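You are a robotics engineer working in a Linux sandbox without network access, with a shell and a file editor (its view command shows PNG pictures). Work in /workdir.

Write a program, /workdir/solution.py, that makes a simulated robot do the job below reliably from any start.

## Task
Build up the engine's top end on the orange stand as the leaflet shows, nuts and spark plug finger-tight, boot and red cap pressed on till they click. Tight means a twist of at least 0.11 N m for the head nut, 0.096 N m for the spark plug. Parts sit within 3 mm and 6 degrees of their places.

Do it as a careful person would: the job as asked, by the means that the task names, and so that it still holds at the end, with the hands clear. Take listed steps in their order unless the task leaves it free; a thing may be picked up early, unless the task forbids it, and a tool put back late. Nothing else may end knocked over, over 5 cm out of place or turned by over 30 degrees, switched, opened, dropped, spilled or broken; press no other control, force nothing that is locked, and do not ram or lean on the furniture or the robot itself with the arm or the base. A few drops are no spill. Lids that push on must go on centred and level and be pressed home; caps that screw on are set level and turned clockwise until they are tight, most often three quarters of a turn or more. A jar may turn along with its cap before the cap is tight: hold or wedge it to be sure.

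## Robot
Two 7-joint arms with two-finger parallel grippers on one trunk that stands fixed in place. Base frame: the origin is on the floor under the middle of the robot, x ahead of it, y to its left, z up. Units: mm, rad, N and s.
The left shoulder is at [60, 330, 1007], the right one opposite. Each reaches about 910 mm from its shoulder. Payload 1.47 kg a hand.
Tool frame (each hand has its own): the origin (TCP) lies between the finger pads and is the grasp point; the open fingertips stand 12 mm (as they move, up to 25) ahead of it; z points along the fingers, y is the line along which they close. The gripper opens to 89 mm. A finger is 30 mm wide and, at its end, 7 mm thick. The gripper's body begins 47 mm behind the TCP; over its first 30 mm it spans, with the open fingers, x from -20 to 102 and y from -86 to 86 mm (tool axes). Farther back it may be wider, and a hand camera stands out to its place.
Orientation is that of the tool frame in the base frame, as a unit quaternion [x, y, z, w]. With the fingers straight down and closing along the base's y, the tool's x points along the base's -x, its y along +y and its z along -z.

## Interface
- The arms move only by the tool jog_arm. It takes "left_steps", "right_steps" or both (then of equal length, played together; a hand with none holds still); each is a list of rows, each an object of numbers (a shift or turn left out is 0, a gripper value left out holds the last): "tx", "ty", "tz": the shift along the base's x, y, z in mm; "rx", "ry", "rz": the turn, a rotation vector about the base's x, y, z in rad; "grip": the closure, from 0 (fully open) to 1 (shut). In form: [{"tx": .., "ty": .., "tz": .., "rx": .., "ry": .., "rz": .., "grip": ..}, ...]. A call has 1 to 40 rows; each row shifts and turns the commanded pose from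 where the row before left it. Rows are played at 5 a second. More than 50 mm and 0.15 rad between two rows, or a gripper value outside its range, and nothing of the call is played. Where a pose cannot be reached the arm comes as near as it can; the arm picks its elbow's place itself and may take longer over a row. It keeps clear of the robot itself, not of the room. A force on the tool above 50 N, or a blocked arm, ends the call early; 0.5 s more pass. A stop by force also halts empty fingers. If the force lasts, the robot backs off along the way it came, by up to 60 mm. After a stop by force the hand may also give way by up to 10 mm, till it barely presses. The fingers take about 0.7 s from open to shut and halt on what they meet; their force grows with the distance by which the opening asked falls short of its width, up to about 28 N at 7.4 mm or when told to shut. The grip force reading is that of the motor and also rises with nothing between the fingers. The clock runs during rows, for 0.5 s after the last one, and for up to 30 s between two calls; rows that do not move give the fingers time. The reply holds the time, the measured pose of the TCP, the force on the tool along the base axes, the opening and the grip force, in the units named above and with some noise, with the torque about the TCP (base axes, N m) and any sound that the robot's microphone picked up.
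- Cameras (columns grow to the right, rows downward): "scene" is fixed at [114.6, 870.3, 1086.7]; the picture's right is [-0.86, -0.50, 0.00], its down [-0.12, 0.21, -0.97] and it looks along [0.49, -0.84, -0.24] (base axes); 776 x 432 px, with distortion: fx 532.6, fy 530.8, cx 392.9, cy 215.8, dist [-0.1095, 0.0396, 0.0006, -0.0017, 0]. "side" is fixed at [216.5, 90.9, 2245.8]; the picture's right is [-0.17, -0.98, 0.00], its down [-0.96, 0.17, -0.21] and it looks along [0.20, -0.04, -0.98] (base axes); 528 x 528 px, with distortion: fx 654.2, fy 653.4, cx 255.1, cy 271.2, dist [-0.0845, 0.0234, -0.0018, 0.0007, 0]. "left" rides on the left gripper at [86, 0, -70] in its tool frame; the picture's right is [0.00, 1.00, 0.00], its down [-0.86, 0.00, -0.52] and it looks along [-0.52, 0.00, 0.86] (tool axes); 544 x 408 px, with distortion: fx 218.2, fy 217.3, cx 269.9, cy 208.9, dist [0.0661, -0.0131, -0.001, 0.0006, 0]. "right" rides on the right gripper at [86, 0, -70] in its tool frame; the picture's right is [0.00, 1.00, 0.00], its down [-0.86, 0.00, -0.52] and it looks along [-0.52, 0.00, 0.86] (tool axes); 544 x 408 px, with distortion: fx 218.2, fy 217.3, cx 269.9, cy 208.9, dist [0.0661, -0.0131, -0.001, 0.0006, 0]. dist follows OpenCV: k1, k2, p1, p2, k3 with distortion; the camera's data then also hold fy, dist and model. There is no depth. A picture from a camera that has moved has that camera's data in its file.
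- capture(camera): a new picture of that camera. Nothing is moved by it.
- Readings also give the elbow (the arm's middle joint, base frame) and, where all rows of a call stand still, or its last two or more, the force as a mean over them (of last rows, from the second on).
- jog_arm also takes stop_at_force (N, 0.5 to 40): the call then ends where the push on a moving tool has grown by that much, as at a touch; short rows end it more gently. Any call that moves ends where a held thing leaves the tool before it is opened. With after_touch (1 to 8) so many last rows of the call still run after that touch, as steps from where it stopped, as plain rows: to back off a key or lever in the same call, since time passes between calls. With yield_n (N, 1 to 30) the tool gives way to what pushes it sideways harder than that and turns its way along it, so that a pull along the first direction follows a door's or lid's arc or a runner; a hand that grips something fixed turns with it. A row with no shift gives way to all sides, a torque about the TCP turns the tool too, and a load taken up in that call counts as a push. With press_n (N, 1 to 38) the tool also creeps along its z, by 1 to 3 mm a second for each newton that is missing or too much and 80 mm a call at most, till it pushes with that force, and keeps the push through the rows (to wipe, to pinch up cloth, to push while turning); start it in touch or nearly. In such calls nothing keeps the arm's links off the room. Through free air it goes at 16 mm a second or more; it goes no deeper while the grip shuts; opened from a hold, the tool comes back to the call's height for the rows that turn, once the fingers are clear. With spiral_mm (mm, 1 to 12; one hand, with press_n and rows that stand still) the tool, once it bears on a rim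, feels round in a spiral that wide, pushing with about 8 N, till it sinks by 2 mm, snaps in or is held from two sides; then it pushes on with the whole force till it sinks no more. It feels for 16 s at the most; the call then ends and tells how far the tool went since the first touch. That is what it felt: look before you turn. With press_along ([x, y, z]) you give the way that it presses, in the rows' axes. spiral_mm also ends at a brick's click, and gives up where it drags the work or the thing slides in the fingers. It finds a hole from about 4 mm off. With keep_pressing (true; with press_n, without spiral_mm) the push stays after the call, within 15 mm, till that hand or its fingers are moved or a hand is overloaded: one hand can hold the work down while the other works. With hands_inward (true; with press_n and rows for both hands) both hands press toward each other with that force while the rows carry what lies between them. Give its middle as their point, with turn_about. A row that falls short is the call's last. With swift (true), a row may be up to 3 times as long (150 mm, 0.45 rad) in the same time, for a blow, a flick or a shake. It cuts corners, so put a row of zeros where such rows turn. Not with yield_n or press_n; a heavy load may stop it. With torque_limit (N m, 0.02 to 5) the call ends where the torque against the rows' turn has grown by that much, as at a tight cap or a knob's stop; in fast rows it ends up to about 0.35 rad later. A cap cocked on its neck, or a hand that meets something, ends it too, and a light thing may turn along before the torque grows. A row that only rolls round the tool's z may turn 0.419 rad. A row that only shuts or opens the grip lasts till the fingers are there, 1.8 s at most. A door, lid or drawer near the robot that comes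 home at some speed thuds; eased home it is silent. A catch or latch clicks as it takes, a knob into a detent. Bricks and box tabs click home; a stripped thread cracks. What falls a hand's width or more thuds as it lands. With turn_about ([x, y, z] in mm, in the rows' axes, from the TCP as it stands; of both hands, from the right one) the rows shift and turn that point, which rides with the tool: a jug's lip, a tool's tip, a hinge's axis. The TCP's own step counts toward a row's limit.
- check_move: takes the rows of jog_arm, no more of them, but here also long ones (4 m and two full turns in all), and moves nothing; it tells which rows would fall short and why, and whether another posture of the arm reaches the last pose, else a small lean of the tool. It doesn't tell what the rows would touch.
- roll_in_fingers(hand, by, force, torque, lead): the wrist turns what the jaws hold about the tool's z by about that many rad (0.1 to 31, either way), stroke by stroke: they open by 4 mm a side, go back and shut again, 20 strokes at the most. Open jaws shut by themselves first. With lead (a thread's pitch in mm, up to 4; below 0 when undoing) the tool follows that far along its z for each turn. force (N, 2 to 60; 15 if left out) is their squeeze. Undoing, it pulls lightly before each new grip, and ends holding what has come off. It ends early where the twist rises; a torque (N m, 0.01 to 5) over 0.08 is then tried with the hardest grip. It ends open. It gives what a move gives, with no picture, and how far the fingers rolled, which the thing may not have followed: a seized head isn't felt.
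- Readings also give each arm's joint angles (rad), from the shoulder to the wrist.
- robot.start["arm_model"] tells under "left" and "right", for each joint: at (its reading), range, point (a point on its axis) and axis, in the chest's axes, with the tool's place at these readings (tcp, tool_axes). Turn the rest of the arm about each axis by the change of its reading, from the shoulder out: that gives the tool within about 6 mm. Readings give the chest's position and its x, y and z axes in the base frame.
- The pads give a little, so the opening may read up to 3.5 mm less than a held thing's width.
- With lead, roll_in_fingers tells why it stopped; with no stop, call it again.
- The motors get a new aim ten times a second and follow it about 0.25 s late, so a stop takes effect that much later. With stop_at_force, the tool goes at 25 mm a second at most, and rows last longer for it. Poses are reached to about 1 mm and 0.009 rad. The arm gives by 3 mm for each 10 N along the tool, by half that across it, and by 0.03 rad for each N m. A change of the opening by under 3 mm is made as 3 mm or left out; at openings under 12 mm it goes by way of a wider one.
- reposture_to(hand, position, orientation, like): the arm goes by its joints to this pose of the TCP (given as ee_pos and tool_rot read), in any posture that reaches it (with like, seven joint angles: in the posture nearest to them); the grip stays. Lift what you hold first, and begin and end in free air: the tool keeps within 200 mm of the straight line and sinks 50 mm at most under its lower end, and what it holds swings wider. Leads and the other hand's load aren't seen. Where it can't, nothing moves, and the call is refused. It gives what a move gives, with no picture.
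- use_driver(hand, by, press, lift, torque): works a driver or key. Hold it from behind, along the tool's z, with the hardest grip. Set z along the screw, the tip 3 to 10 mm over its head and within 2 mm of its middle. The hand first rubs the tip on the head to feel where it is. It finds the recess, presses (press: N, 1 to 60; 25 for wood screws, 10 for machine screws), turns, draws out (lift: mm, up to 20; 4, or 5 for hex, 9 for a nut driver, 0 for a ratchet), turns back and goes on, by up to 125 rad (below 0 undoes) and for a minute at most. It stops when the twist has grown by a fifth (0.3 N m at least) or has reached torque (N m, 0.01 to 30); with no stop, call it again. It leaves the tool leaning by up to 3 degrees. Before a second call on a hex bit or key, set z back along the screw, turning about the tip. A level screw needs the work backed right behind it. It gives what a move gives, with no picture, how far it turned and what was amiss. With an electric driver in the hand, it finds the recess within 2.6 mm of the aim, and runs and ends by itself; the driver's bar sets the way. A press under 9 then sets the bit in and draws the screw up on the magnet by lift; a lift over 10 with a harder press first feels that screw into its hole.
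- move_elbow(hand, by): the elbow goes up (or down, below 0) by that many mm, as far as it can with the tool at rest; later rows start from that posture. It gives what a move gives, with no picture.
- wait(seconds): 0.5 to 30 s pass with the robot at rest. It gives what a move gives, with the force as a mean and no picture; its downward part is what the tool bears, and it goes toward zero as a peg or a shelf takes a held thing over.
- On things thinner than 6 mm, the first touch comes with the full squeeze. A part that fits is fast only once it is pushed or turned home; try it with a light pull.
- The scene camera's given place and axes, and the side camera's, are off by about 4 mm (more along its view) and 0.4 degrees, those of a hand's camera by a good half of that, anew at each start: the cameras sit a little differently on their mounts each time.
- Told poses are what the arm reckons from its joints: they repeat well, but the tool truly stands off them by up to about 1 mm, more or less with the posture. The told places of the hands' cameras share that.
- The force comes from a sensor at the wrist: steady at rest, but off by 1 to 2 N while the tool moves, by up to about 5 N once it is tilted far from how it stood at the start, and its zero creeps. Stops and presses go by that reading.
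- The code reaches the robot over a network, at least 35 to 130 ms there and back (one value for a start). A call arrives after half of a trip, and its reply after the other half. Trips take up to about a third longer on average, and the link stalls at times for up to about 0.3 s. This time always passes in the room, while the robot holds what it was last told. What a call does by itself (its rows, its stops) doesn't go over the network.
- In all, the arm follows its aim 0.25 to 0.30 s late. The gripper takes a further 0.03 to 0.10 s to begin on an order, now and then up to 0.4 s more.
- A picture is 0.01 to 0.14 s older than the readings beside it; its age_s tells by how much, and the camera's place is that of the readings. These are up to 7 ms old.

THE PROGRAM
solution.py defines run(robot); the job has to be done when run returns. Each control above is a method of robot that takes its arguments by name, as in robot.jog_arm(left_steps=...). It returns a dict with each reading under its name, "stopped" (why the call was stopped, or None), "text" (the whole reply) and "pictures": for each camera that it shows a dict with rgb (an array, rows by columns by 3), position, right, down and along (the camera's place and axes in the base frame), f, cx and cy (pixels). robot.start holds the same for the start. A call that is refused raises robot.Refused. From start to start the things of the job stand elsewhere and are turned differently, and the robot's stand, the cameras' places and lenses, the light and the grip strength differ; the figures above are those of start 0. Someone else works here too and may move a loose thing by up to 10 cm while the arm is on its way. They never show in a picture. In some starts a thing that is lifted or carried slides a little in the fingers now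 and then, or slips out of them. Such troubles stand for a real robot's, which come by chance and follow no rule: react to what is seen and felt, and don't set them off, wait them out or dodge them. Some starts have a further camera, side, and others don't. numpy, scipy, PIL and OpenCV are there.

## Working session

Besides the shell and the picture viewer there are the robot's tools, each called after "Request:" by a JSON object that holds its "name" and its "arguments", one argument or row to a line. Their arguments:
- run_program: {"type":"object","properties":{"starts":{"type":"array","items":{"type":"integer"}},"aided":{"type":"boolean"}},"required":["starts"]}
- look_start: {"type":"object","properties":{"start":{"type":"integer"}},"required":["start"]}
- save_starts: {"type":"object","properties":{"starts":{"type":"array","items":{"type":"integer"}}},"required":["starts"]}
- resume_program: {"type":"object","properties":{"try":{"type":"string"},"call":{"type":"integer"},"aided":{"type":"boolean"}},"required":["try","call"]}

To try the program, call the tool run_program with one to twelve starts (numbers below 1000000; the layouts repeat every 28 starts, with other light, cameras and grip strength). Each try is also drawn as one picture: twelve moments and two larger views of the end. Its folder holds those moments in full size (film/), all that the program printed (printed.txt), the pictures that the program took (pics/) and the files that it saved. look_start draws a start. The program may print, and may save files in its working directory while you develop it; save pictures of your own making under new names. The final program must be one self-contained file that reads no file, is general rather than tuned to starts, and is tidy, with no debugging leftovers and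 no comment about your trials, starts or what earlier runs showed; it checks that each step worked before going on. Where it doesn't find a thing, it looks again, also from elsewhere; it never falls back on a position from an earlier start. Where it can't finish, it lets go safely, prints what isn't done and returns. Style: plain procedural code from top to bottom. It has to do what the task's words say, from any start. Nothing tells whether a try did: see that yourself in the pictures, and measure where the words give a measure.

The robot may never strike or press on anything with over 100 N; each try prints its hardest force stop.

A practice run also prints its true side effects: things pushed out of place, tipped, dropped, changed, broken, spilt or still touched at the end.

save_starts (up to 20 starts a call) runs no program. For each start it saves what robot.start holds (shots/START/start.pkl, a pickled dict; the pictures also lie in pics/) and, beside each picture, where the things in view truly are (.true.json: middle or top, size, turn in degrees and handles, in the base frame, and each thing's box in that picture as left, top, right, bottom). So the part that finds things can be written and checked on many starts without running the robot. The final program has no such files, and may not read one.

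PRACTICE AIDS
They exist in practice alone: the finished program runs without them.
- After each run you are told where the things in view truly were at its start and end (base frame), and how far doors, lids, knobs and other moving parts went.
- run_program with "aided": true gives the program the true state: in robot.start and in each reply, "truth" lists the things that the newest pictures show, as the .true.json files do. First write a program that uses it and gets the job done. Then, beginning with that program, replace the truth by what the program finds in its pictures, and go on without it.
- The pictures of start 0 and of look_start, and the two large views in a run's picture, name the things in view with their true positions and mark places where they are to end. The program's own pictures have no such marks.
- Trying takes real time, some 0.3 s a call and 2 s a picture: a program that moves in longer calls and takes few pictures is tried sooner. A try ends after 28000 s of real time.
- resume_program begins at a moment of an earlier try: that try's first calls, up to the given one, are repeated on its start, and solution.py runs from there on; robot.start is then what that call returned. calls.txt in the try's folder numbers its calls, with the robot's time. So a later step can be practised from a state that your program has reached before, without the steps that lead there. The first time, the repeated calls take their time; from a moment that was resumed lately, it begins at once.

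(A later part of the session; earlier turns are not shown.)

```bash
cd /workdir; cat > tmp/geo.py <<'E'
import numpy as np, cv2, pickle, json
def K(p): return np.array([[p['f'],0,p['cx']],[0,p['fy'],p['cy']],[0,0,1.]])
def Rc(p): return np.array([p['right'],p['down'],p['along']],float)
def rays(p,uv):
    n=cv2.undistortPoints(np.asarray(uv,float).reshape(-1,1,2),K(p),np.asarray(p['dist'],float)).reshape(-1,2)
    d=np.c_[n,np.ones(len(n))]@Rc(p)
    return d/np.linalg.norm(d,axis=1,keepdims=True)
def onz(p,uv,z):
    d=rays(p,uv); o=np.asarray(p['position'],float)
    return o+d*((z-o[2])/d[:,2])[:,None]
def proj(p,P):
    c=(np.asarray(P,float).reshape(-1,3)-p['position'])@Rc(p).T
    return cv2.projectPoints(c,np.zeros(3),np.zeros(3),K(p),np.asarray(p['dist'],float))[0].reshape(-1,2)
def tri(obs):
    A=np.zeros((3,3));b=np.zeros(3)
    for p,uv in obs:
        d=rays(p,[uv])[0];M=np.eye(3)-np.outer(d,d);A+=M;b+=M@np.asarray(p['position'],float)
    return np.linalg.solve(A,b)
def start(s): return pickle.load(open(f'/workdir/shots/{s}/start.pkl','rb'))
def load(png):
    p=json.load(open(png[:-4]+'.json'))
    for k in ('position','right','down','along','dist'): p[k]=np.array(p[k],float)
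    p['rgb']=cv2.imread(png)[:,:,::-1].copy()
    return p
E
cd tmp; python3 -c "
from geo import *
P=start(0)['pictures']
print(onz(P['side'],[(128,157),(298,143)],740))
print(tri([(P['side'],(104,44)),(P['scene'],(137,135))]),tri([(P['side'],(301,32)),(P['scene'],(302,121))]))
import numpy as np
for s in range(28):
    d=start(s);print(s,d['left_ee_pos'],d['right_ee_pos'],d['pictures']['scene']['position'],d['pictures']['left']['f'],d['pictures']['right']['f'],d['pictures']['left']['rgb'].shape,d['pictures']['left']['dist'][:2], d['left_tool_rot'])
"
```

```text
[[ 865.1051926   293.97949966  740.        ]
 [ 828.21203958 -123.60780988  740.        ]]
[1011.09593189  273.23647351 1005.43795618] [ 962.554682   -142.271104   1006.60356942]
0 [432.4, 164.6, 1036.8] [421.6, -190.8, 1072.8] [ 114.6  870.3 1086.7] 218.2 218.2 (408, 544, 3) [ 0.0661 -0.0131] [-0.001, 1.0, 0.0, 0.0]
1 [444.7, 128.4, 1050.8] [389.2, -250.4, 1071.9] [ -20.7  639.1 1192.2] 218.2 218.2 (408, 544, 3) [ 0.0661 -0.0131] [0.0, 1.0, 0.0, 0.0]
2 [430.9, 169.3, 1037.1] [423.5, -185.5, 1011.9] [ -69.6  780.5 1212.6] 218.2 218.2 (408, 544, 3) [ 0.0661 -0.0131] [-0.001, 1.0, 0.0, 0.0]
3 [372.5, 120.5, 1116.9] [362.6, -147.9, 1090.2] [  35.7 -713.8 1087.2] 218.2 218.2 (408, 544, 3) [ 0.0661 -0.0131] [0.0, 1.0, 0.0, 0.0]
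4 [414.1, 206.7, 1060.4] [423.4, -187.2, 1065.1] [  -3.   922.3 1090.6] 218.2 218.2 (408, 544, 3) [ 0.0661 -0.0131] [0.0, 1.0, 0.0, 0.0]
5 [412.0, 210.4, 1061.2] [419.5, -195.4, 1052.0] [   4.1 -607.3 1144.6] 218.2 218.2 (408, 544, 3) [ 0.0661 -0.0131] [-0.002, 1.0, 0.0, -0.001]
6 [401.9, 228.4, 1035.7] [433.5, -163.9, 1056.9] [ 176. -733. 1253.] 218.2 218.2 (408, 544, 3) [ 0.0661 -0.0131] [-0.002, 1.0, 0.0, -0.002]
7 [365.9, 141.3, 1092.2] [425.7, -180.5, 1048.8] [ 191.1  918.8 1248.9] 218.2 218.2 (408, 544, 3) [ 0.0661 -0.0131] [-0.002, 1.0, 0.0, 0.0]
8 [472.1, 250.4, 1010.8] [425.3, -182.3, 1019.8] [ 432.2 1025.4 1240.3] 218.2 218.2 (408, 544, 3) [ 0.0661 -0.0131] [-0.002, 1.0, -0.001, 0.0]
9 [427.2, 177.4, 1065.6] [362.8, -148.6, 1114.5] [ 415.8 1022.8 1194. ] 218.2 218.2 (408, 544, 3) [ 0.0661 -0.0131] [0.0, 1.0, 0.0, 0.0]
10 [416.3, 202.9, 1015.5] [377.7, -103.9, 1115.5] [ 107.1  867.1 1101.6] 218.2 218.2 (408, 544, 3) [ 0.0661 -0.0131] [0.0, 1.0, 0.0, 0.001]
11 [381.9, 87.9, 1112.7] [391.0, -247.5, 1057.4] [ 134.5  847.3 1289.9] 218.2 218.2 (408, 544, 3) [ 0.0661 -0.0131] [-0.001, 1.0, 0.0, 0.0]
12 [451.2, 103.9, 1020.0] [417.6, -199.5, 1075.1] [  12.   711.5 1114.9] 218.2 218.2 (408, 544, 3) [ 0.0661 -0.0131] [-0.001, 1.0, -0.001, 0.001]
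13 [382.7, 82.5, 1091.9] [389.5, -250.1, 1058.9] [ 411.  -827.9 1286.5] 218.2 218.2 (408, 544, 3) [ 0.0661 -0.0131] [0.001, 1.0, 0.001, 0.002]
14 [427.6, 176.6, 1071.4] [379.4, -98.2, 1091.3] [ -27.8  798.8 1255.9] 218.2 218.2 (408, 544, 3) [ 0.0661 -0.0131] [0.0, 1.0, 0.0, 0.0]
15 [448.8, 111.1, 1052.1] [388.1, -252.4, 1120.3] [ 241.3  855.2 1267.2] 218.2 218.2 (408, 544, 3) [ 0.0661 -0.0131] [0.0, 1.0, 0.0, 0.0]
16 [424.1, 185.3, 1067.0] [435.2, -156.4, 1068.3] [ -75.3  847.  1087.5] 218.2 218.2 (408, 544, 3) [ 0.0661 -0.0131] [0.0, 1.0, 0.001, 0.001]
17 [378.7, 97.5, 1106.9] [373.1, -275.1, 1088.0] [ 109.6  742.2 1277.2] 218.2 218.2 (408, 544, 3) [ 0.0661 -0.0131] [0.0, 1.0, 0.001, -0.001]
18 [445.5, 124.7, 1017.6] [345.7, -184.1, 1114.2] [ 339.2  913.  1112.6] 218.2 218.2 (408, 544, 3) [ 0.0661 -0.0131] [-0.001, 1.0, 0.0, 0.0]
19 [420.5, 193.5, 1017.2] [423.0, -188.0, 1084.9] [ 124.   876.3 1213.6] 218.2 218.2 (408, 544, 3) [ 0.0661 -0.0131] [-0.001, 1.0, 0.0, 0.0]
20 [443.3, 276.7, 1018.6] [363.6, -144.9, 1093.5] [ 269.5 -676.1 1124.9] 218.2 218.2 (408, 544, 3) [ 0.0661 -0.0131] [0.0, 1.0, 0.0, 0.0]
21 [375.6, 109.9, 1116.1] [418.4, -197.6, 1050.2] [  27.9 -728.3 1179.8] 218.2 218.2 (408, 544, 3) [ 0.0661 -0.0131] [0.0, 1.0, 0.001, -0.001]
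22 [369.8, 277.6, 1100.7] [441.5, -138.6, 1032.6] [ 241.5 1072.5 1147.9] 218.2 218.2 (408, 544, 3) [ 0.0661 -0.0131] [-0.002, 1.0, -0.002, -0.004]
23 [431.1, 169.0, 1064.0] [360.8, -151.9, 1089.3] [   3.1 -589.  1241.3] 218.2 218.2 (408, 544, 3) [ 0.0661 -0.0131] [0.0, 1.0, 0.0, 0.0]
24 [441.0, 139.8, 1015.4] [408.8, -216.6, 1077.3] [  69.9  788.8 1181.5] 218.2 218.2 (408, 544, 3) [ 0.0661 -0.0131] [-0.001, 1.0, -0.001, 0.0]
25 [419.4, 195.6, 1067.6] [412.4, -211.8, 1069.5] [  46.6 -642.8 1081.2] 218.2 218.2 (408, 544, 3) [ 0.0661 -0.0131] [0.0, 1.0, 0.0, 0.0]
26 [408.2, 218.1, 1093.4] [413.4, -207.2, 1056.6] [ 238.6 -688.6 1099. ] 218.2 218.2 (408, 544, 3) [ 0.0661 -0.0131] [0.0, 1.0, 0.0, 0.0]
27 [383.6, 564.7, 1080.9] [418.5, -198.1, 1015.4] [  -71.2 -1446.2  1471.4] 218.2 218.2 (408, 544, 3) [ 0.0661 -0.0131] [0.001, 1.0, 0.0, -0.001]
```

```bash
cd /workdir; mkdir -p dev; cat > dev/x0.py <<'E'
import numpy as np, cv2, pickle, os
from scipy.spatial.transform import Rotation as Rot
S={}
def upd(r):
    S.update({k:v for k,v in r.items() if k!='pictures'}); return r
def pose(h): return np.array(S[h+'_ee_pos']), Rot.from_quat(S[h+'_tool_rot']).as_matrix()
def rz(a): return Rot.from_euler('z',a,degrees=True).as_matrix()
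def ry(a): return Rot.from_euler('y',a,degrees=True).as_matrix()
def rx(a): return Rot.from_euler('x',a,degrees=True).as_matrix()
DOWN=np.diag([-1.,1,-1])
def move(robot,h,p,R=None,grip=None,step=45,**kw):
    p0,R0=pose(h)
    if R is None: R=R0
    d=np.array(p,float)-p0; w=Rot.from_matrix(R@R0.T).as_rotvec()
    n=int(max(1,np.ceil(np.linalg.norm(d)/step),np.ceil(np.linalg.norm(w)/0.14)))
    row=dict(zip(('tx','ty','tz','rx','ry','rz'),map(float,np.r_[d,w]/n)))
    if grip is not None: row['grip']=grip
    r=upd(robot.jog_arm(**{h+'_steps':[row]*n},**kw))
    p1,R1=pose(h)
    print(h,'->',np.round(p,1),'err',np.round(p1-p,1),np.round(Rot.from_matrix(R1@R.T).as_rotvec(),3),r['stopped'],S['time'],S[h+'_joint angles'],list(r.get('pictures',{})))
    return r
CAM=np.array([86.,0,-70])
def camat(robot,h,c,R):
    move(robot,h,np.array(c)-R@CAM,R)
    return robot.capture(camera=h)
E
cat dev/x0.py > solution.py; cat >> solution.py <<'E'
def run(robot):
    upd(robot.start)
    print(os.getcwd(), os.listdir('.'), os.path.exists('/workdir/dev/x0.py'))
    print([a for a in dir(robot) if not a.startswith('_')])
    r=move(robot,'right',[400,-350,1080],DOWN)
    print(r['text'])
    R=rz(-5)@ry(-31)@DOWN
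    n=rz(-5)@np.array([-0.88,0,0.47]); up=rz(-5)@np.array([.47,0,.88]); le=rz(-5)@np.array([0,1.,0])
    c=np.array([916,75,872.])
    r=camat(robot,'left',c+n*260+up*20,R)
    print({k:v for k,v in r.items() if k!='pictures'}, list(r['pictures']))
    for v in (110,40):
        for u in (150,50,-50,-150):
            camat(robot,'left',c+n*140+up*v+le*u,R)
    move(robot,'left',[600,200,1050],DOWN)
    for x,y in ((640,300),(560,300),(560,160),(640,160)):
        camat(robot,'left',[x-60,y,930],DOWN)
    camat(robot,'left',[520,160,1050],DOWN)
    camat(robot,'left',[560,0,1020],DOWN)
    camat(robot,'left',[600,0,1020],ry(25)@DOWN)
    move(robot,'left',[450,300,1050],DOWN)
    for x,y in ((680,-380),(560,-380),(560,-220),(680,-220)):
        camat(robot,'right',[x-60,y,920],DOWN)
E
```

```text
(no output)
```

Request:
{"name": "run_program", "arguments": {
  "starts": [0],
  "aided": true
}}

```text
start 0: the program ran to its end; ended at 40 s after 43 calls; force stops 0; side effects: none; picture: runs/004_start0/film.png
truly, at the start (base frame, mm): crankcase middle [663.0, -11.0, 823.0], turned -84.0 degrees; base gasket middle [715.0, 317.0, 758.0], turned -90.0 degrees; cylinder barrel middle [712.0, 166.0, 779.0], turned -90.0 degrees; hollow dowel middle [787.0, 122.0, 757.0], turned -152.0 degrees; hollow dowel middle [490.0, 400.0, 748.0], turned 176.0 degrees; hollow dowel middle [542.0, 400.0, 748.0], turned 127.0 degrees; hollow dowel middle [515.0, 86.0, 748.0], turned 27.0 degrees; head gasket middle [759.0, -412.0, 752.0], turned -36.0 degrees; cylinder head middle [709.0, -203.0, 762.0], turned -87.0 degrees; copper washer middle [600.0, -180.0, 758.0], turned -87.0 degrees; copper washer middle [604.0, -239.0, 758.0], turned -87.0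 degrees; copper washer middle [607.0, -299.0, 758.0], turned -87.0 degrees; copper washer middle [611.0, -359.0, 758.0], turned -87.0 degrees; head nut middle [489.0, -161.0, 755.0], turned 118.0 degrees; head nut middle [653.0, -388.0, 755.0], turned 55.0 degrees; head nut middle [502.0, -272.0, 755.0], turned 45.0 degrees
truly, at the end (base frame, mm): crankcase middle [663.0, -11.0, 823.0], turned -84.0 degrees; base gasket middle [715.0, 317.0, 758.0], turned -90.0 degrees; cylinder barrel middle [712.0, 166.0, 779.0], turned -90.0 degrees; hollow dowel middle [787.0, 122.0, 757.0], turned -152.0 degrees; hollow dowel middle [490.0, 400.0, 748.0], turned 176.0 degrees; hollow dowel middle [542.0, 400.0, 748.0], turned 127.0 degrees; hollow dowel middle [515.0, 86.0, 748.0], turned 27.0 degrees; head gasket middle [759.0, -412.0, 752.0], turned -36.0 degrees; cylinder head middle [709.0, -203.0, 762.0], turned -87.0 degrees; copper washer middle [600.0, -180.0, 758.0], turned -87.0 degrees; copper washer middle [604.0, -239.0, 758.0], turned -87.0 degrees; copper washer middle [607.0, -299.0, 758.0], turned -87.0 degrees; copper washer middle [611.0, -359.0, 758.0], turned -87.0 degrees; head nut middle [489.0, -161.0, 755.0], turned 118.0 degrees; head nut middle [653.0, -388.0, 755.0], turned 55.0 degrees; head nut middle [502.0, -272.0, 755.0], turned 45.0 degrees
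1 [0.326, 1.143, -0.218, 0.386, 0.106, 1.084, -2.965] []
left -> [ 941.1  -77.8 1018.9] err [-90.7 198.6 -17.3] [ 0.002 -0.002 -0.002] None 10.2 [0.328, 1.141, -0.218, 0.391, 0.105, 1.082, -2.962] []
left -> [934.4 224.  957.3] err [-82.7 -99.   42.7] [ 0.002 -0.002 -0.002] None 11.2 [0.318, 1.159, -0.213, 0.361, 0.105, 1.094, -2.967] []
left -> [925.7 124.3 957.3] err [-73.2   0.6  42.2] [ 0.002 -0.004 -0.002] None 12.4 [0.319, 1.148, -0.213, 0.384, 0.103, 1.079, -2.969] []
left -> [917.   24.7 957.3] err [-64.2  98.5  41. ] [ 0.002 -0.006 -0.002] None 13.5 [0.323, 1.138, -0.206, 0.407, 0.094, 1.065, -2.965] []
left -> [908.3 -74.9 957.3] err [-55.3 194.5  39.4] [-0.001 -0.009 -0.002] None 14.7 [0.321, 1.117, -0.157, 0.452, 0.042, 1.035, -2.95] []
left -> [ 600  200 1050] err [-0.5  0.4  0.2] [-0.004 -0.002  0.004] None 17.1 [0.337, 0.269, -0.124, 1.466, 0.037, 1.407, -2.927] []
left -> [666. 300. 860.] err [ 0.7  0.2 -0.8] [ 0.004  0.004 -0.004] None 19.0 [-0.016, 0.571, 0.084, 1.569, -0.058, 1.007, -3.061] []
left -> [586. 300. 860.] err [-0.1 -0.7  0.4] [0.004 0.    0.004] None 20.4 [-0.037, 0.312, 0.103, 1.963, -0.045, 0.869, -3.047] []
left -> [586. 160. 860.] err [-0.5  1.1  0.3] [-0.004 -0.002  0.   ] None 22.0 [0.141, 0.391, 0.188, 1.855, -0.089, 0.901, -2.77] []
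left -> [666. 160. 860.] err [ 0.5 -0.3  0.1] [ 0.002  0.002 -0.004] None 23.2 [0.145, 0.654, 0.175, 1.44, -0.122, 1.059, -2.8] []
left -> [606. 160. 980.] err [ 0.   0.2 -1.2] [ 0.002  0.    -0.004] None 25.4 [0.15, 0.344, 0.183, 1.569, -0.066, 1.236, -2.8] []
left -> [646.   0. 950.] err [0.2 0.1 1.4] [-0.004 -0.004  0.004] None 27.1 [0.398, 0.798, 0.223, 0.942, -0.159, 1.41, -2.559] []
left -> [648.4   0.  920.2] err [-2.7 -0.3 22.8] [-0.007 -0.322  0.004] None 28.5 [0.445, 1.084, 0.202, 0.433, -0.113, 1.726, -2.604] []
left -> [ 450  300 1050] err [-0.2  0.9 -0.3] [0.002 0.    0.004] None 32.2 [0.056, -0.298, 0.017, 2.108, 0.003, 1.332, -3.067] []
right -> [ 706. -380.  850.] err [ 0.  -0.4  0.3] [ 0.002  0.004 -0.002] None 34.9 [2.436, -1.035, -2.07, 1.279, -0.89, 1.323, -2.794] []
right -> [ 586. -380.  850.] err [0.  0.6 0.3] [-0.006 -0.004 -0.002] None 36.3 [2.002, -0.784, -1.887, 1.913, -0.853, 1.11, -2.674] []
right -> [ 586. -220.  850.] err [ 0.8 -0.5 -0.8] [0.002 0.006 0.004] None 37.9 [2.347, -0.789, -1.929, 1.864, -0.827, 1.117, -2.405] []
right -> [ 706. -220.  850.] err [-0.7  0.7  1.2] [0.006 0.    0.006] None 39.4 [2.707, -1.045, -2.08, 1.241, -0.887, 1.328, -2.567] []
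```

```bash
cd /workdir; ls runs/004_start0 runs/004_start0/pics runs/004_start0/film; head -c 5000 runs/004_start0/printed.txt; head -5 runs/004_start0/calls.txt; cd tmp;  python3 -c "
from geo import *
for s in range(28):
    d=start(s);print(s,d['chest position'],d['chest axes'][0],d['arm_model']['left']['point'][0])
"
```

```text
runs/004_start0:
calls.txt
film
film.png
pics
printed.txt
solution.py

runs/004_start0/film:
00_0s.png
01_5s.png
02_5s.png
03_10s.png
04_17s.png
05_17s.png
06_23s.png
07_23s.png
08_28s.png
09_35s.png
10_35s.png
11_40s.png

runs/004_start0/pics:
000_left.json
000_left.png
000_right.json
000_right.png
000_scene.json
000_scene.png
000_side.json
000_side.png
003_left.json
003_left.png
006_left.json
006_left.png
008_left.json
008_left.png
010_left.json
010_left.png
013_left.json
013_left.png
015_left.json
015_left.png
017_left.json
017_left.png
019_left.json
019_left.png
021_left.json
021_left.png
025_left.json
025_left.png
027_left.json
027_left.png
029_left.json
029_left.png
032_left.json
032_left.png
034_left.json
034_left.png
036_left.json
036_left.png
039_left.json
039_left.png
043_right.json
043_right.png
045_right.json
045_right.png
047_right.json
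047_right.png
049_right.json
049_right.png
/workdir/runs/004_start0 ['.link', 'solution.py', 'printed.txt', 'pics'] True
['Refused', 'start']
right -> [ 400 -350 1080] err [-0.6 -0.3 -0.3] [ 0.002 -0.002  0.   ] None 1.6 [1.182, -0.829, -0.798, 2.122, -0.557, 1.653, -2.618] []
time: 1.6
left_ee_pos: [432.5, 164.1, 1036.7]
left_tool_rot: [-0.001, 1.0, 0.0, -0.001]
left_ft_force: [0.0, -0.3, -0.2]
left_moment: [0.05, 0.0, -0.01]
left_opening: 88.8
left_gripper_force: 0.2
left_joint angles: [0.693, -0.248, -0.244, 2.091, -0.061, 1.292, -2.667]
left_elbow: [51.1, 353.9, 1303.8]
right_ee_pos: [399.4, -350.3, 1079.7]
right_tool_rot: [0.0, 1.0, 0.001, 0.001]
right_ft_force: [0.1, -0.1, 0.0]
right_moment: [0.01, 0.03, 0.0]
right_opening: 88.8
right_gripper_force: 0.0
right_joint angles: [1.182, -0.829, -0.798, 2.122, -0.557, 1.653, -2.618]
right_elbow: [22.1, -521.2, 1232.1]
right joints allow a turn about the tool's z of: [6.283, -1.222]
chest position: [0.0, -0.2, 1006.9]
chest axes: [[1.0, -0.0001, 0.0], [0.0001, 1.0, 0.0], [0.0, 0.0, 1.0]]
left -> [806.8  84.6 996.1] err [ 0.1 -0.2  1.1] [-0.004 -0.002 -0.003] None 4.9 [0.49, 0.805, -0.258, 1.016, 0.07, 0.81, -2.908] []
{'stopped': None, 'text': 'taken', 'taken': '', 'truth': [{'name': 'crankcase', 'centre': [663.0, -11.0, 823.0], 'size': [150.0, 154.0, 167.0], 'yaw': -84.0, 'tilt': 0, 'foot_top_z': [740.0, 907.0]}, {'name': 'base gasket', 'centre': [715.0, 317.0, 758.0], 'size': [86.0, 86.0, 2.0], 'yaw': -90.0, 'tilt': 0, 'foot_top_z': [757.0, 758.0]}, {'name': 'cylinder barrel', 'centre': [712.0, 166.0, 779.0], 'size': [104.0, 92.0, 60.0], 'yaw': -90.0, 'tilt': 0, 'foot_top_z': [749.0, 809.0]}, {'name': 'hollow dowel', 'centre': [787.0, 122.0, 757.0], 'size': [12.0, 12.0, 16.0], 'yaw': -152.0, 'tilt': 0, 'foot_top_z': [749.0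, 765.0]}, {'name': 'hollow dowel', 'centre': [490.0, 400.0, 748.0], 'size': [12.0, 12.0, 16.0], 'yaw': 176.0, 'tilt': 0, 'foot_top_z': [740.0, 756.0]}, {'name': 'hollow dowel', 'centre': [542.0, 400.0, 748.0], 'size': [12.0, 12.0, 16.0], 'yaw': 127.0, 'tilt': 0, 'foot_top_z': [740.0, 756.0]}, {'name': 'hollow dowel', 'centre': [515.0, 86.0, 748.0], 'size': [12.0, 12.0, 16.0], 'yaw': 27.0, 'tilt': 0, 'foot_top_z': [740.0, 756.0]}, {'name': 'head gasket', 'centre': [759.0, -412.0, 752.0], 'size': [86.0, 86.0, 2.0], 'yaw': -36.0, 'tilt': 12, 'foot_top_z': [739.0, 765.0]}, {'name': 'cylinder head', 'centre': [709.0, -203.0, 762.0], 'size': [94.0, 94.0, 26.0], 'yaw': -87.0, 'tilt': 0, 'foot_top_z': [749.0, 775.0]}, {'name': 'copper washer', 'centre': [600.0, -180.0, 758.0], 'size': [17.0, 17.0, 2.0], 'yaw': -87.0, 'tilt': 0, 'foot_top_z': [757.0, 759.0]}, {'name': 'copper washer', 'centre': [604.0, -239.0, 758.0], 'size': [17.0, 17.0, 2.0], 'yaw': -87.0, 'tilt': 0, 'foot_top_z': [757.0, 759.0]}, {'name': 'copper washer', 'centre': [607.0, -299.0, 758.0], 'size': [17.0, 17.0, 2.0], 'yaw': -87.0, 'tilt': 0, 'foot_top_z': [757.0, 759.0]}, {'name': 'copper washer', 'centre': [611.0, -359.0, 758.0], 'size': [17.0, 17.0, 2.0], 'yaw': -87.0, 'tilt': 0, 'foot_top_z': [757.0, 759.0]}, {'name': 'head nut', 'centre': [489.0, -161.0, 755.0], 'size': [15.0, 13.0, 27.0], 'yaw': 118.0, 'tilt': 90, 'foot_top_z': [749.0, 762.0]}, {'name': 'head nut', 'centre': [653.0, -388.0, 755.0], 'size': [15.0, 13.0, 27.0], 'yaw': 55.0, 'tilt': 90, 'foot_top_z': [749.0, 762.0]}, {'name': 'head nut', 'centre': [502.0, -272.0, 755.0], 'size': [15.0, 13.0, 27.0], 'yaw': 45.0, 'tilt': 90, 'foot_top_z': [749.0, 762.0]}]} ['left']
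left -> [ 967.2  221.1 1018.9] err [-116.9  -97.7  -16.9] [0.001 0.    0.   ] None 6.3 [0.323, 1.148, -0.218, 0.375, 0.108, 1.093, -2.965] []
left -> [ 958.5  121.5 1018.9] err [-108.     1.3  -17. ] [ 0.002  0.    -0.001] None 8.1 [0.325, 1.147, -0.218, 0.379, 0.106, 1.089, -2.965] []
left -> [ 949.8   21.9 1018.9] err [-99.  100.3 -17.2] [ 0.002 -0.002 -0.002] None 9.1 [0.326, 1.143, -0.218, 0.386, 0.106, 1.084, -2.965] []
left -> [ 941.1  -77.8 1018.9] err [-90.7 198.6 -17.3] [ 0.002 -0.002 -0.002] None 10.2 [0.328, 1.141, -0.218, 0.391, 0.105, 1.082, -2.962] []
left -> [934.4 224.  957.3] err [-82.7 -99.   42.7] [ 0.002 -0.002 -0.002] None 11.2 [0.318, 1.159, -0.213, 0.361, 0.105, 1.094, -2.967] []
left -> [925.7 124.3 957.3] err [-73.2   0.6  42.2] [ 0.002 -0.004 -0.002] None 12.4 [0.319, 1.148, -0.213, 0.384, 0.103, 1.079, -2.969] []
left -> [917.   24.7 957.3] err [-64.2  98.5  41. ] [ 0.002 -0.006 -0.002] None 13.5 [0.323, 1.138, -0.206, 0.407, 0.094, 1.065, -2.965] []
left -> [908.3 -74.9 957.3] err [-55.3 194.5  39.4] [-0.001 -0.009 -0.002] None 14.7 [0.321, 1.117, -0.157, 0.452, 0.042, 1.035, -2.95] []
left -> [ 600  200 1050] err [-0.5  0.4  0.2] [-0.004 -0.002  0.004] None 17.1 [0.337, 0.269, -0.124, 1.466, 0.037, 1.407, -2.927] []
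left -> [666. 300. 860.] err [ 0.7  0.2 -0.8] [ 0.004  0.004 -0.004] None 19.0 [-0.016, 0.571, 0.084, 1.569, -0.058, 1.007, -3.061] []
left -> [586. 300. 860.] err [-0.1 -0.7  0.4] [0.004 0.    0.004] None 20.4 [-0.037, 0.312, 0.103, 1.963, -0.045, 0.8691 1.6 s jog_arm
2 4.9 s jog_arm
3 5.0 s capture
4 6.3 s jog_arm
5 6.4 s capture
0 [0.0, -0.2, 1006.9] [1.0, 0.0004, 0.0] [60.0, 330.0, 0.0]
1 [0.0, 0.1, 1007.0] [1.0, 0.0004, 0.0] [60.0, 330.0, 0.0]
2 [-0.0, -0.1, 1007.0] [1.0, 0.0004, 0.0] [60.0, 330.0, 0.0]
3 [-0.0, 0.1, 1007.1] [1.0, 0.0004, 0.0] [60.0, 330.0, 0.0]
4 [-0.1, -0.1, 1007.0] [1.0, 0.0004, 0.0] [60.0, 330.0, 0.0]
5 [0.1, -0.1, 1007.1] [1.0, 0.0004, 0.0] [60.0, 330.0, 0.0]
6 [-0.0, -0.1, 1006.8] [1.0, 0.0004, 0.0] [60.0, 330.0, 0.0]
7 [-0.0, 0.2, 1006.9] [1.0, 0.0004, 0.0] [60.0, 330.0, 0.0]
8 [0.1, 0.1, 1007.1] [1.0, 0.0004, 0.0] [60.0, 330.0, 0.0]
9 [-0.0, 0.1, 1007.1] [1.0, 0.0, 0.0] [60.0, 330.0, 0.0]
10 [-0.1, 0.0, 1006.9] [1.0, 0.0, 0.0] [60.0, 330.0, 0.0]
11 [-0.1, -0.1, 1006.9] [1.0, 0.0004, 0.0] [60.0, 330.0, 0.0]
12 [0.2, 0.0, 1006.9] [1.0, 0.0004, 0.0] [60.0, 330.0, 0.0]
13 [0.0, -0.0, 1007.0] [1.0, 0.0004, 0.0] [60.0, 330.0, 0.0]
14 [-0.0, 0.2, 1007.0] [1.0, 0.0, 0.0] [60.0, 330.0, 0.0]
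15 [-0.1, 0.1, 1007.2] [1.0, 0.0004, 0.0] [60.0, 330.0, 0.0]
16 [-0.0, 0.2, 1007.0] [1.0, 0.0004, 0.0] [60.0, 330.0, 0.0]
17 [-0.1, -0.0, 1007.1] [1.0, 0.0004, 0.0] [60.0, 330.0, 0.0]
18 [-0.1, 0.0, 1007.0] [1.0, 0.0, 0.0] [60.0, 330.0, 0.0]
19 [-0.1, 0.1, 1007.0] [1.0, 0.0004, 0.0] [60.0, 330.0, 0.0]
20 [-0.1, -0.1, 1006.9] [1.0, 0.0004, 0.0] [60.0, 330.0, 0.0]
21 [-0.0, 0.1, 1007.0] [1.0, 0.0004, 0.0] [60.0, 330.0, 0.0]
22 [0.1, -0.0, 1007.0] [1.0, 0.0, 0.0] [60.0, 330.0, 0.0]
23 [-0.1, 0.0, 1007.1] [1.0, 0.0004, 0.0] [60.0, 330.0, 0.0]
24 [0.1, -0.1, 1007.0] [1.0, 0.0004, 0.0] [60.0, 330.0, 0.0]
25 [0.2, 0.0, 1006.8] [1.0, 0.0004, 0.0] [60.0, 330.0, 0.0]
26 [-0.1, 0.1, 1007.1] [1.0, 0.0004, 0.0] [60.0, 330.0, 0.0]
27 [-0.2, -0.0, 1007.2] [1.0, 0.0004, 0.0] [60.0, 330.0, 0.0]
```

View /workdir/runs/004_start0/film.png

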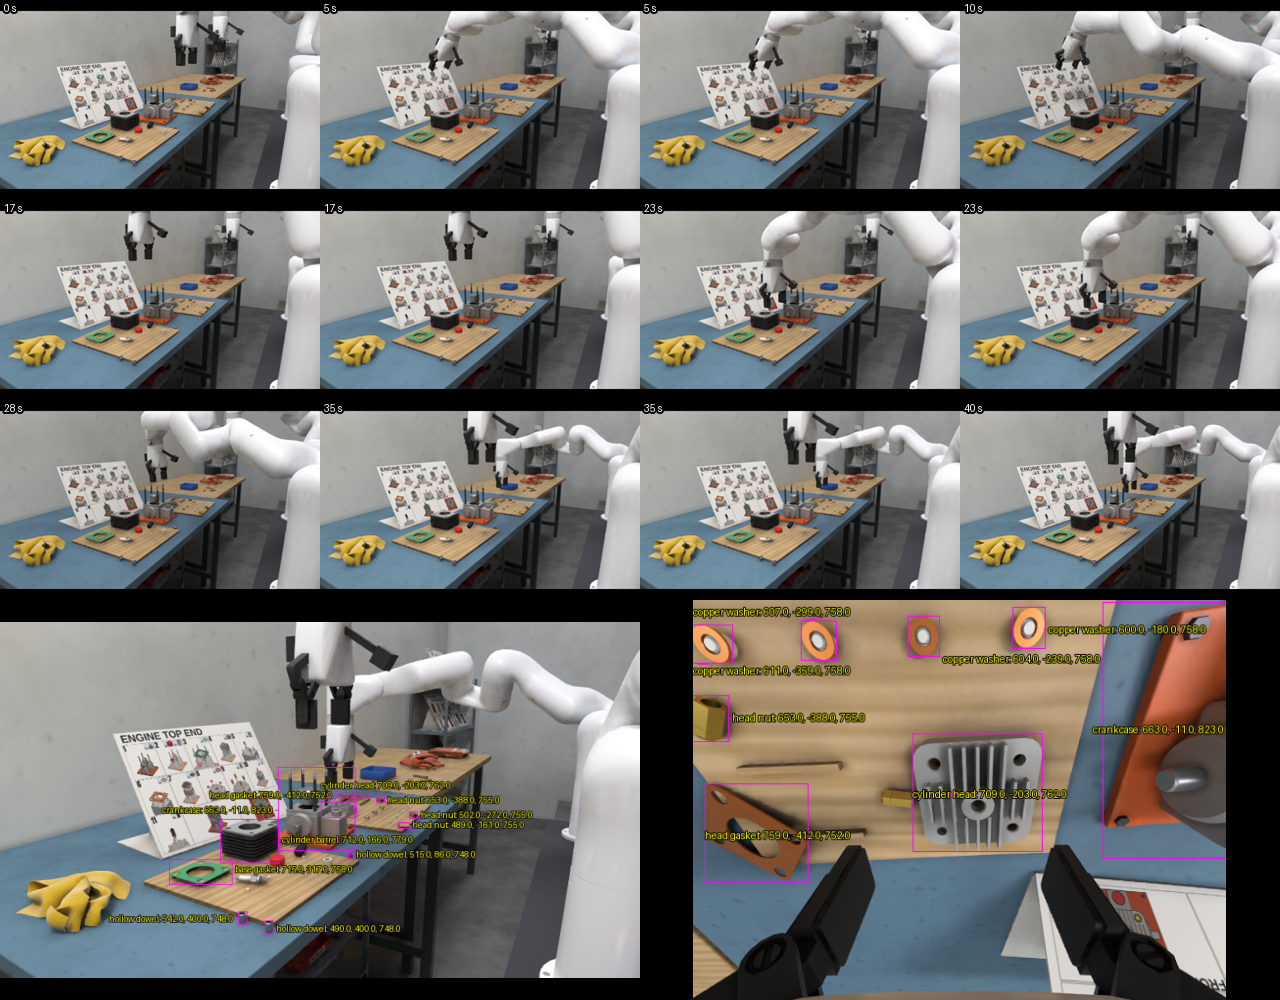

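```bash
cd /workdir; cat > tmp/mont.py <<'E'
import cv2,numpy as np,sys
def mont(files,out,cols=2,scale=2,rot=True,crop=None,label=True):
    ims=[]
    for f in files:
        im=cv2.imread(f) if isinstance(f,str) else f
        if crop: im=im[crop[1]:crop[3],crop[0]:crop[2]]
        if rot: im=im[::-1,::-1]
        im=cv2.resize(im,None,fx=scale,fy=scale,interpolation=cv2.INTER_CUBIC)
        if label and isinstance(f,str): cv2.putText(im,f.split('/')[-1][:-4],(4,16),0,0.55,(255,0,255),2)
        ims.append(im)
    h=max(i.shape[0] for i in ims);w=max(i.shape[1] for i in ims)
    ims=[cv2.copyMakeBorder(i,0,h-i.shape[0],0,w-i.shape[1],0) for i in ims]
    while len(ims)%cols: ims.append(ims[0]*0)
    cv2.imwrite(out,np.vstack([np.hstack(ims[i:i+cols]) for i in range(0,len(ims),cols)]))
E
cd tmp; python3 -c "
from mont import *
d='/workdir/runs/004_start0/pics/'
mont([d+'015_left.png'],'a.png',1,3.2)
"
```

```text
(no output)
```

View /workdir/tmp/a.png

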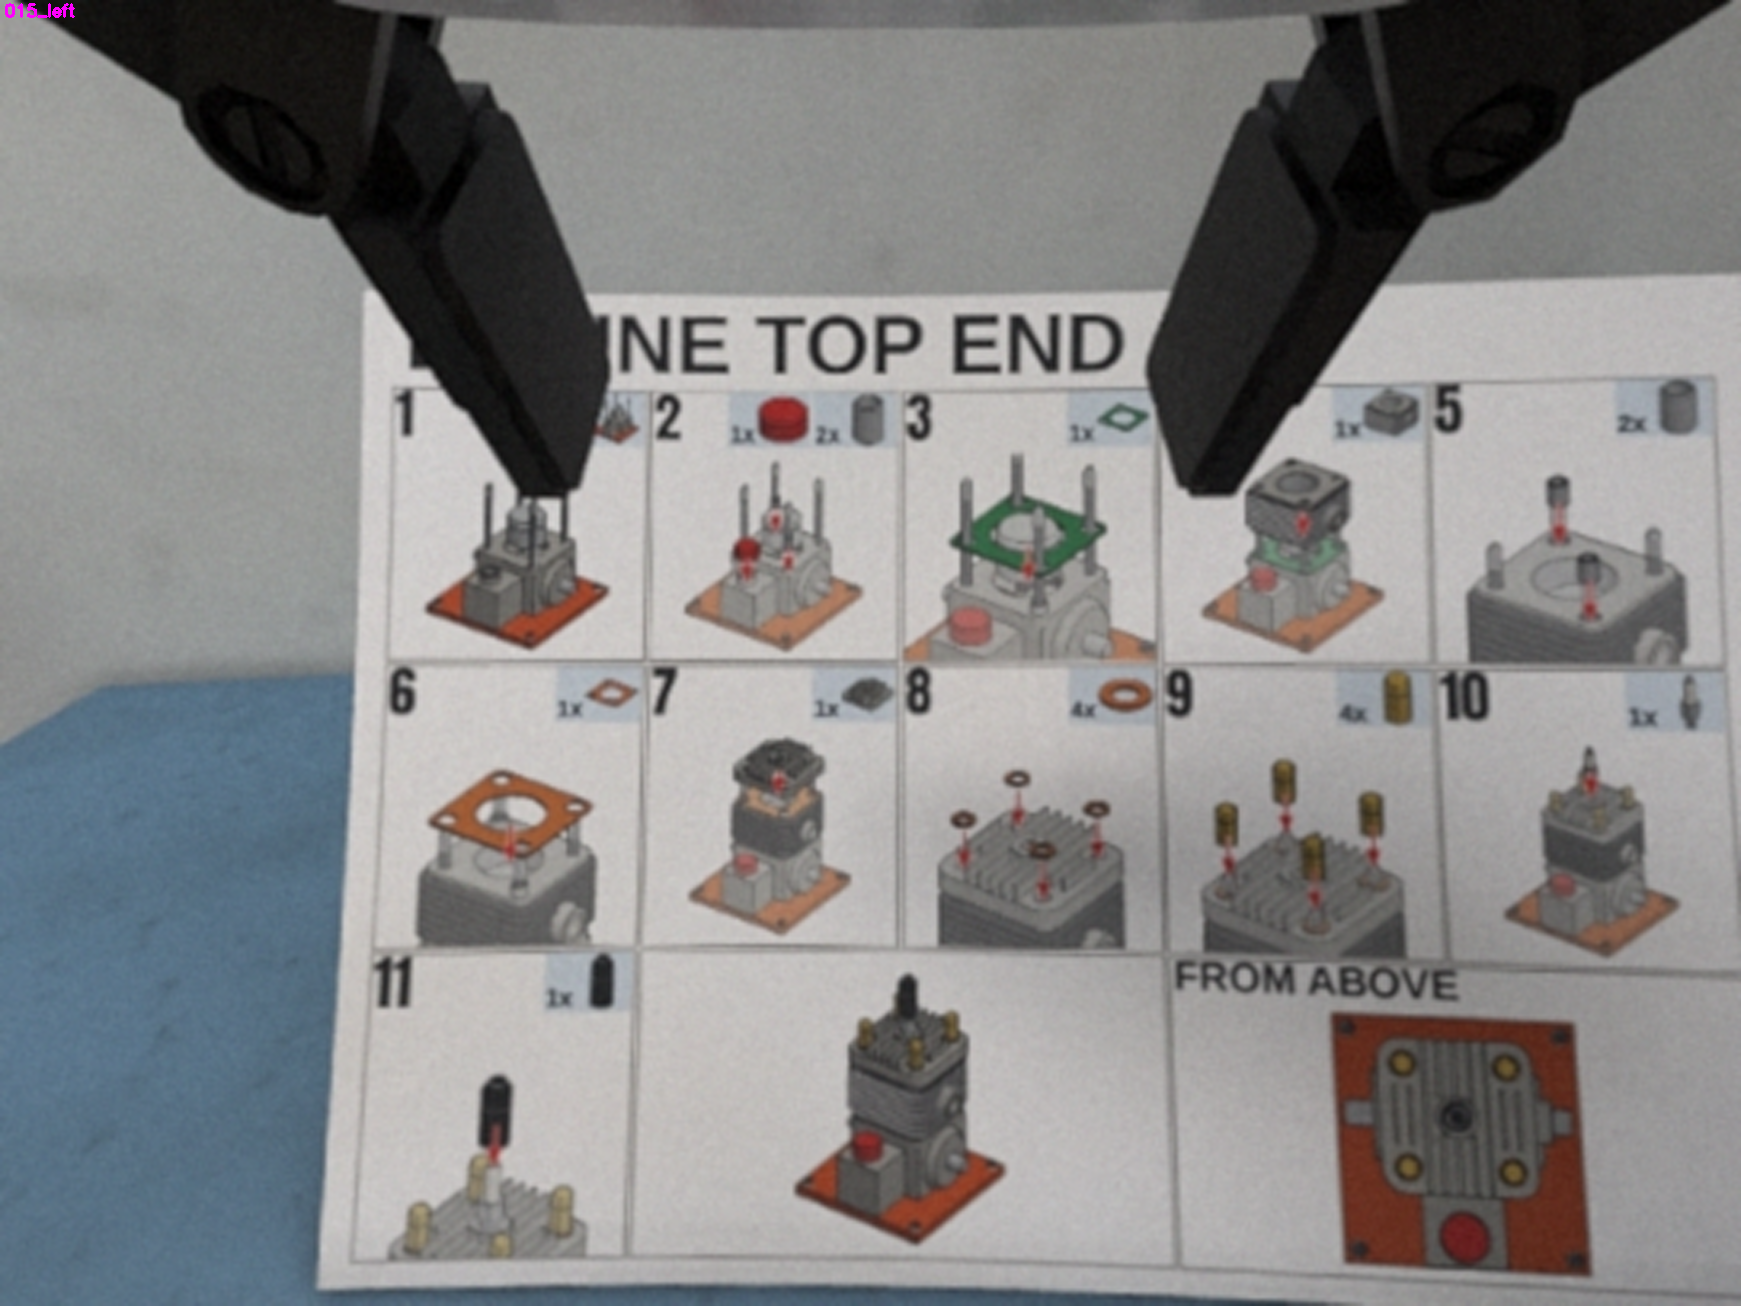

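```bash
cd /workdir/tmp; python3 -c "
from mont import *
d='/workdir/runs/004_start0/pics/'
mont([d+x+'.png' for x in ['025_left','029_left','032_left','036_left']],'a.png',2,1.8)
mont([d+x+'.png' for x in ['043_right','045_right','047_right','049_right']],'b.png',2,1.8)
"
```

```text
(no output)
```

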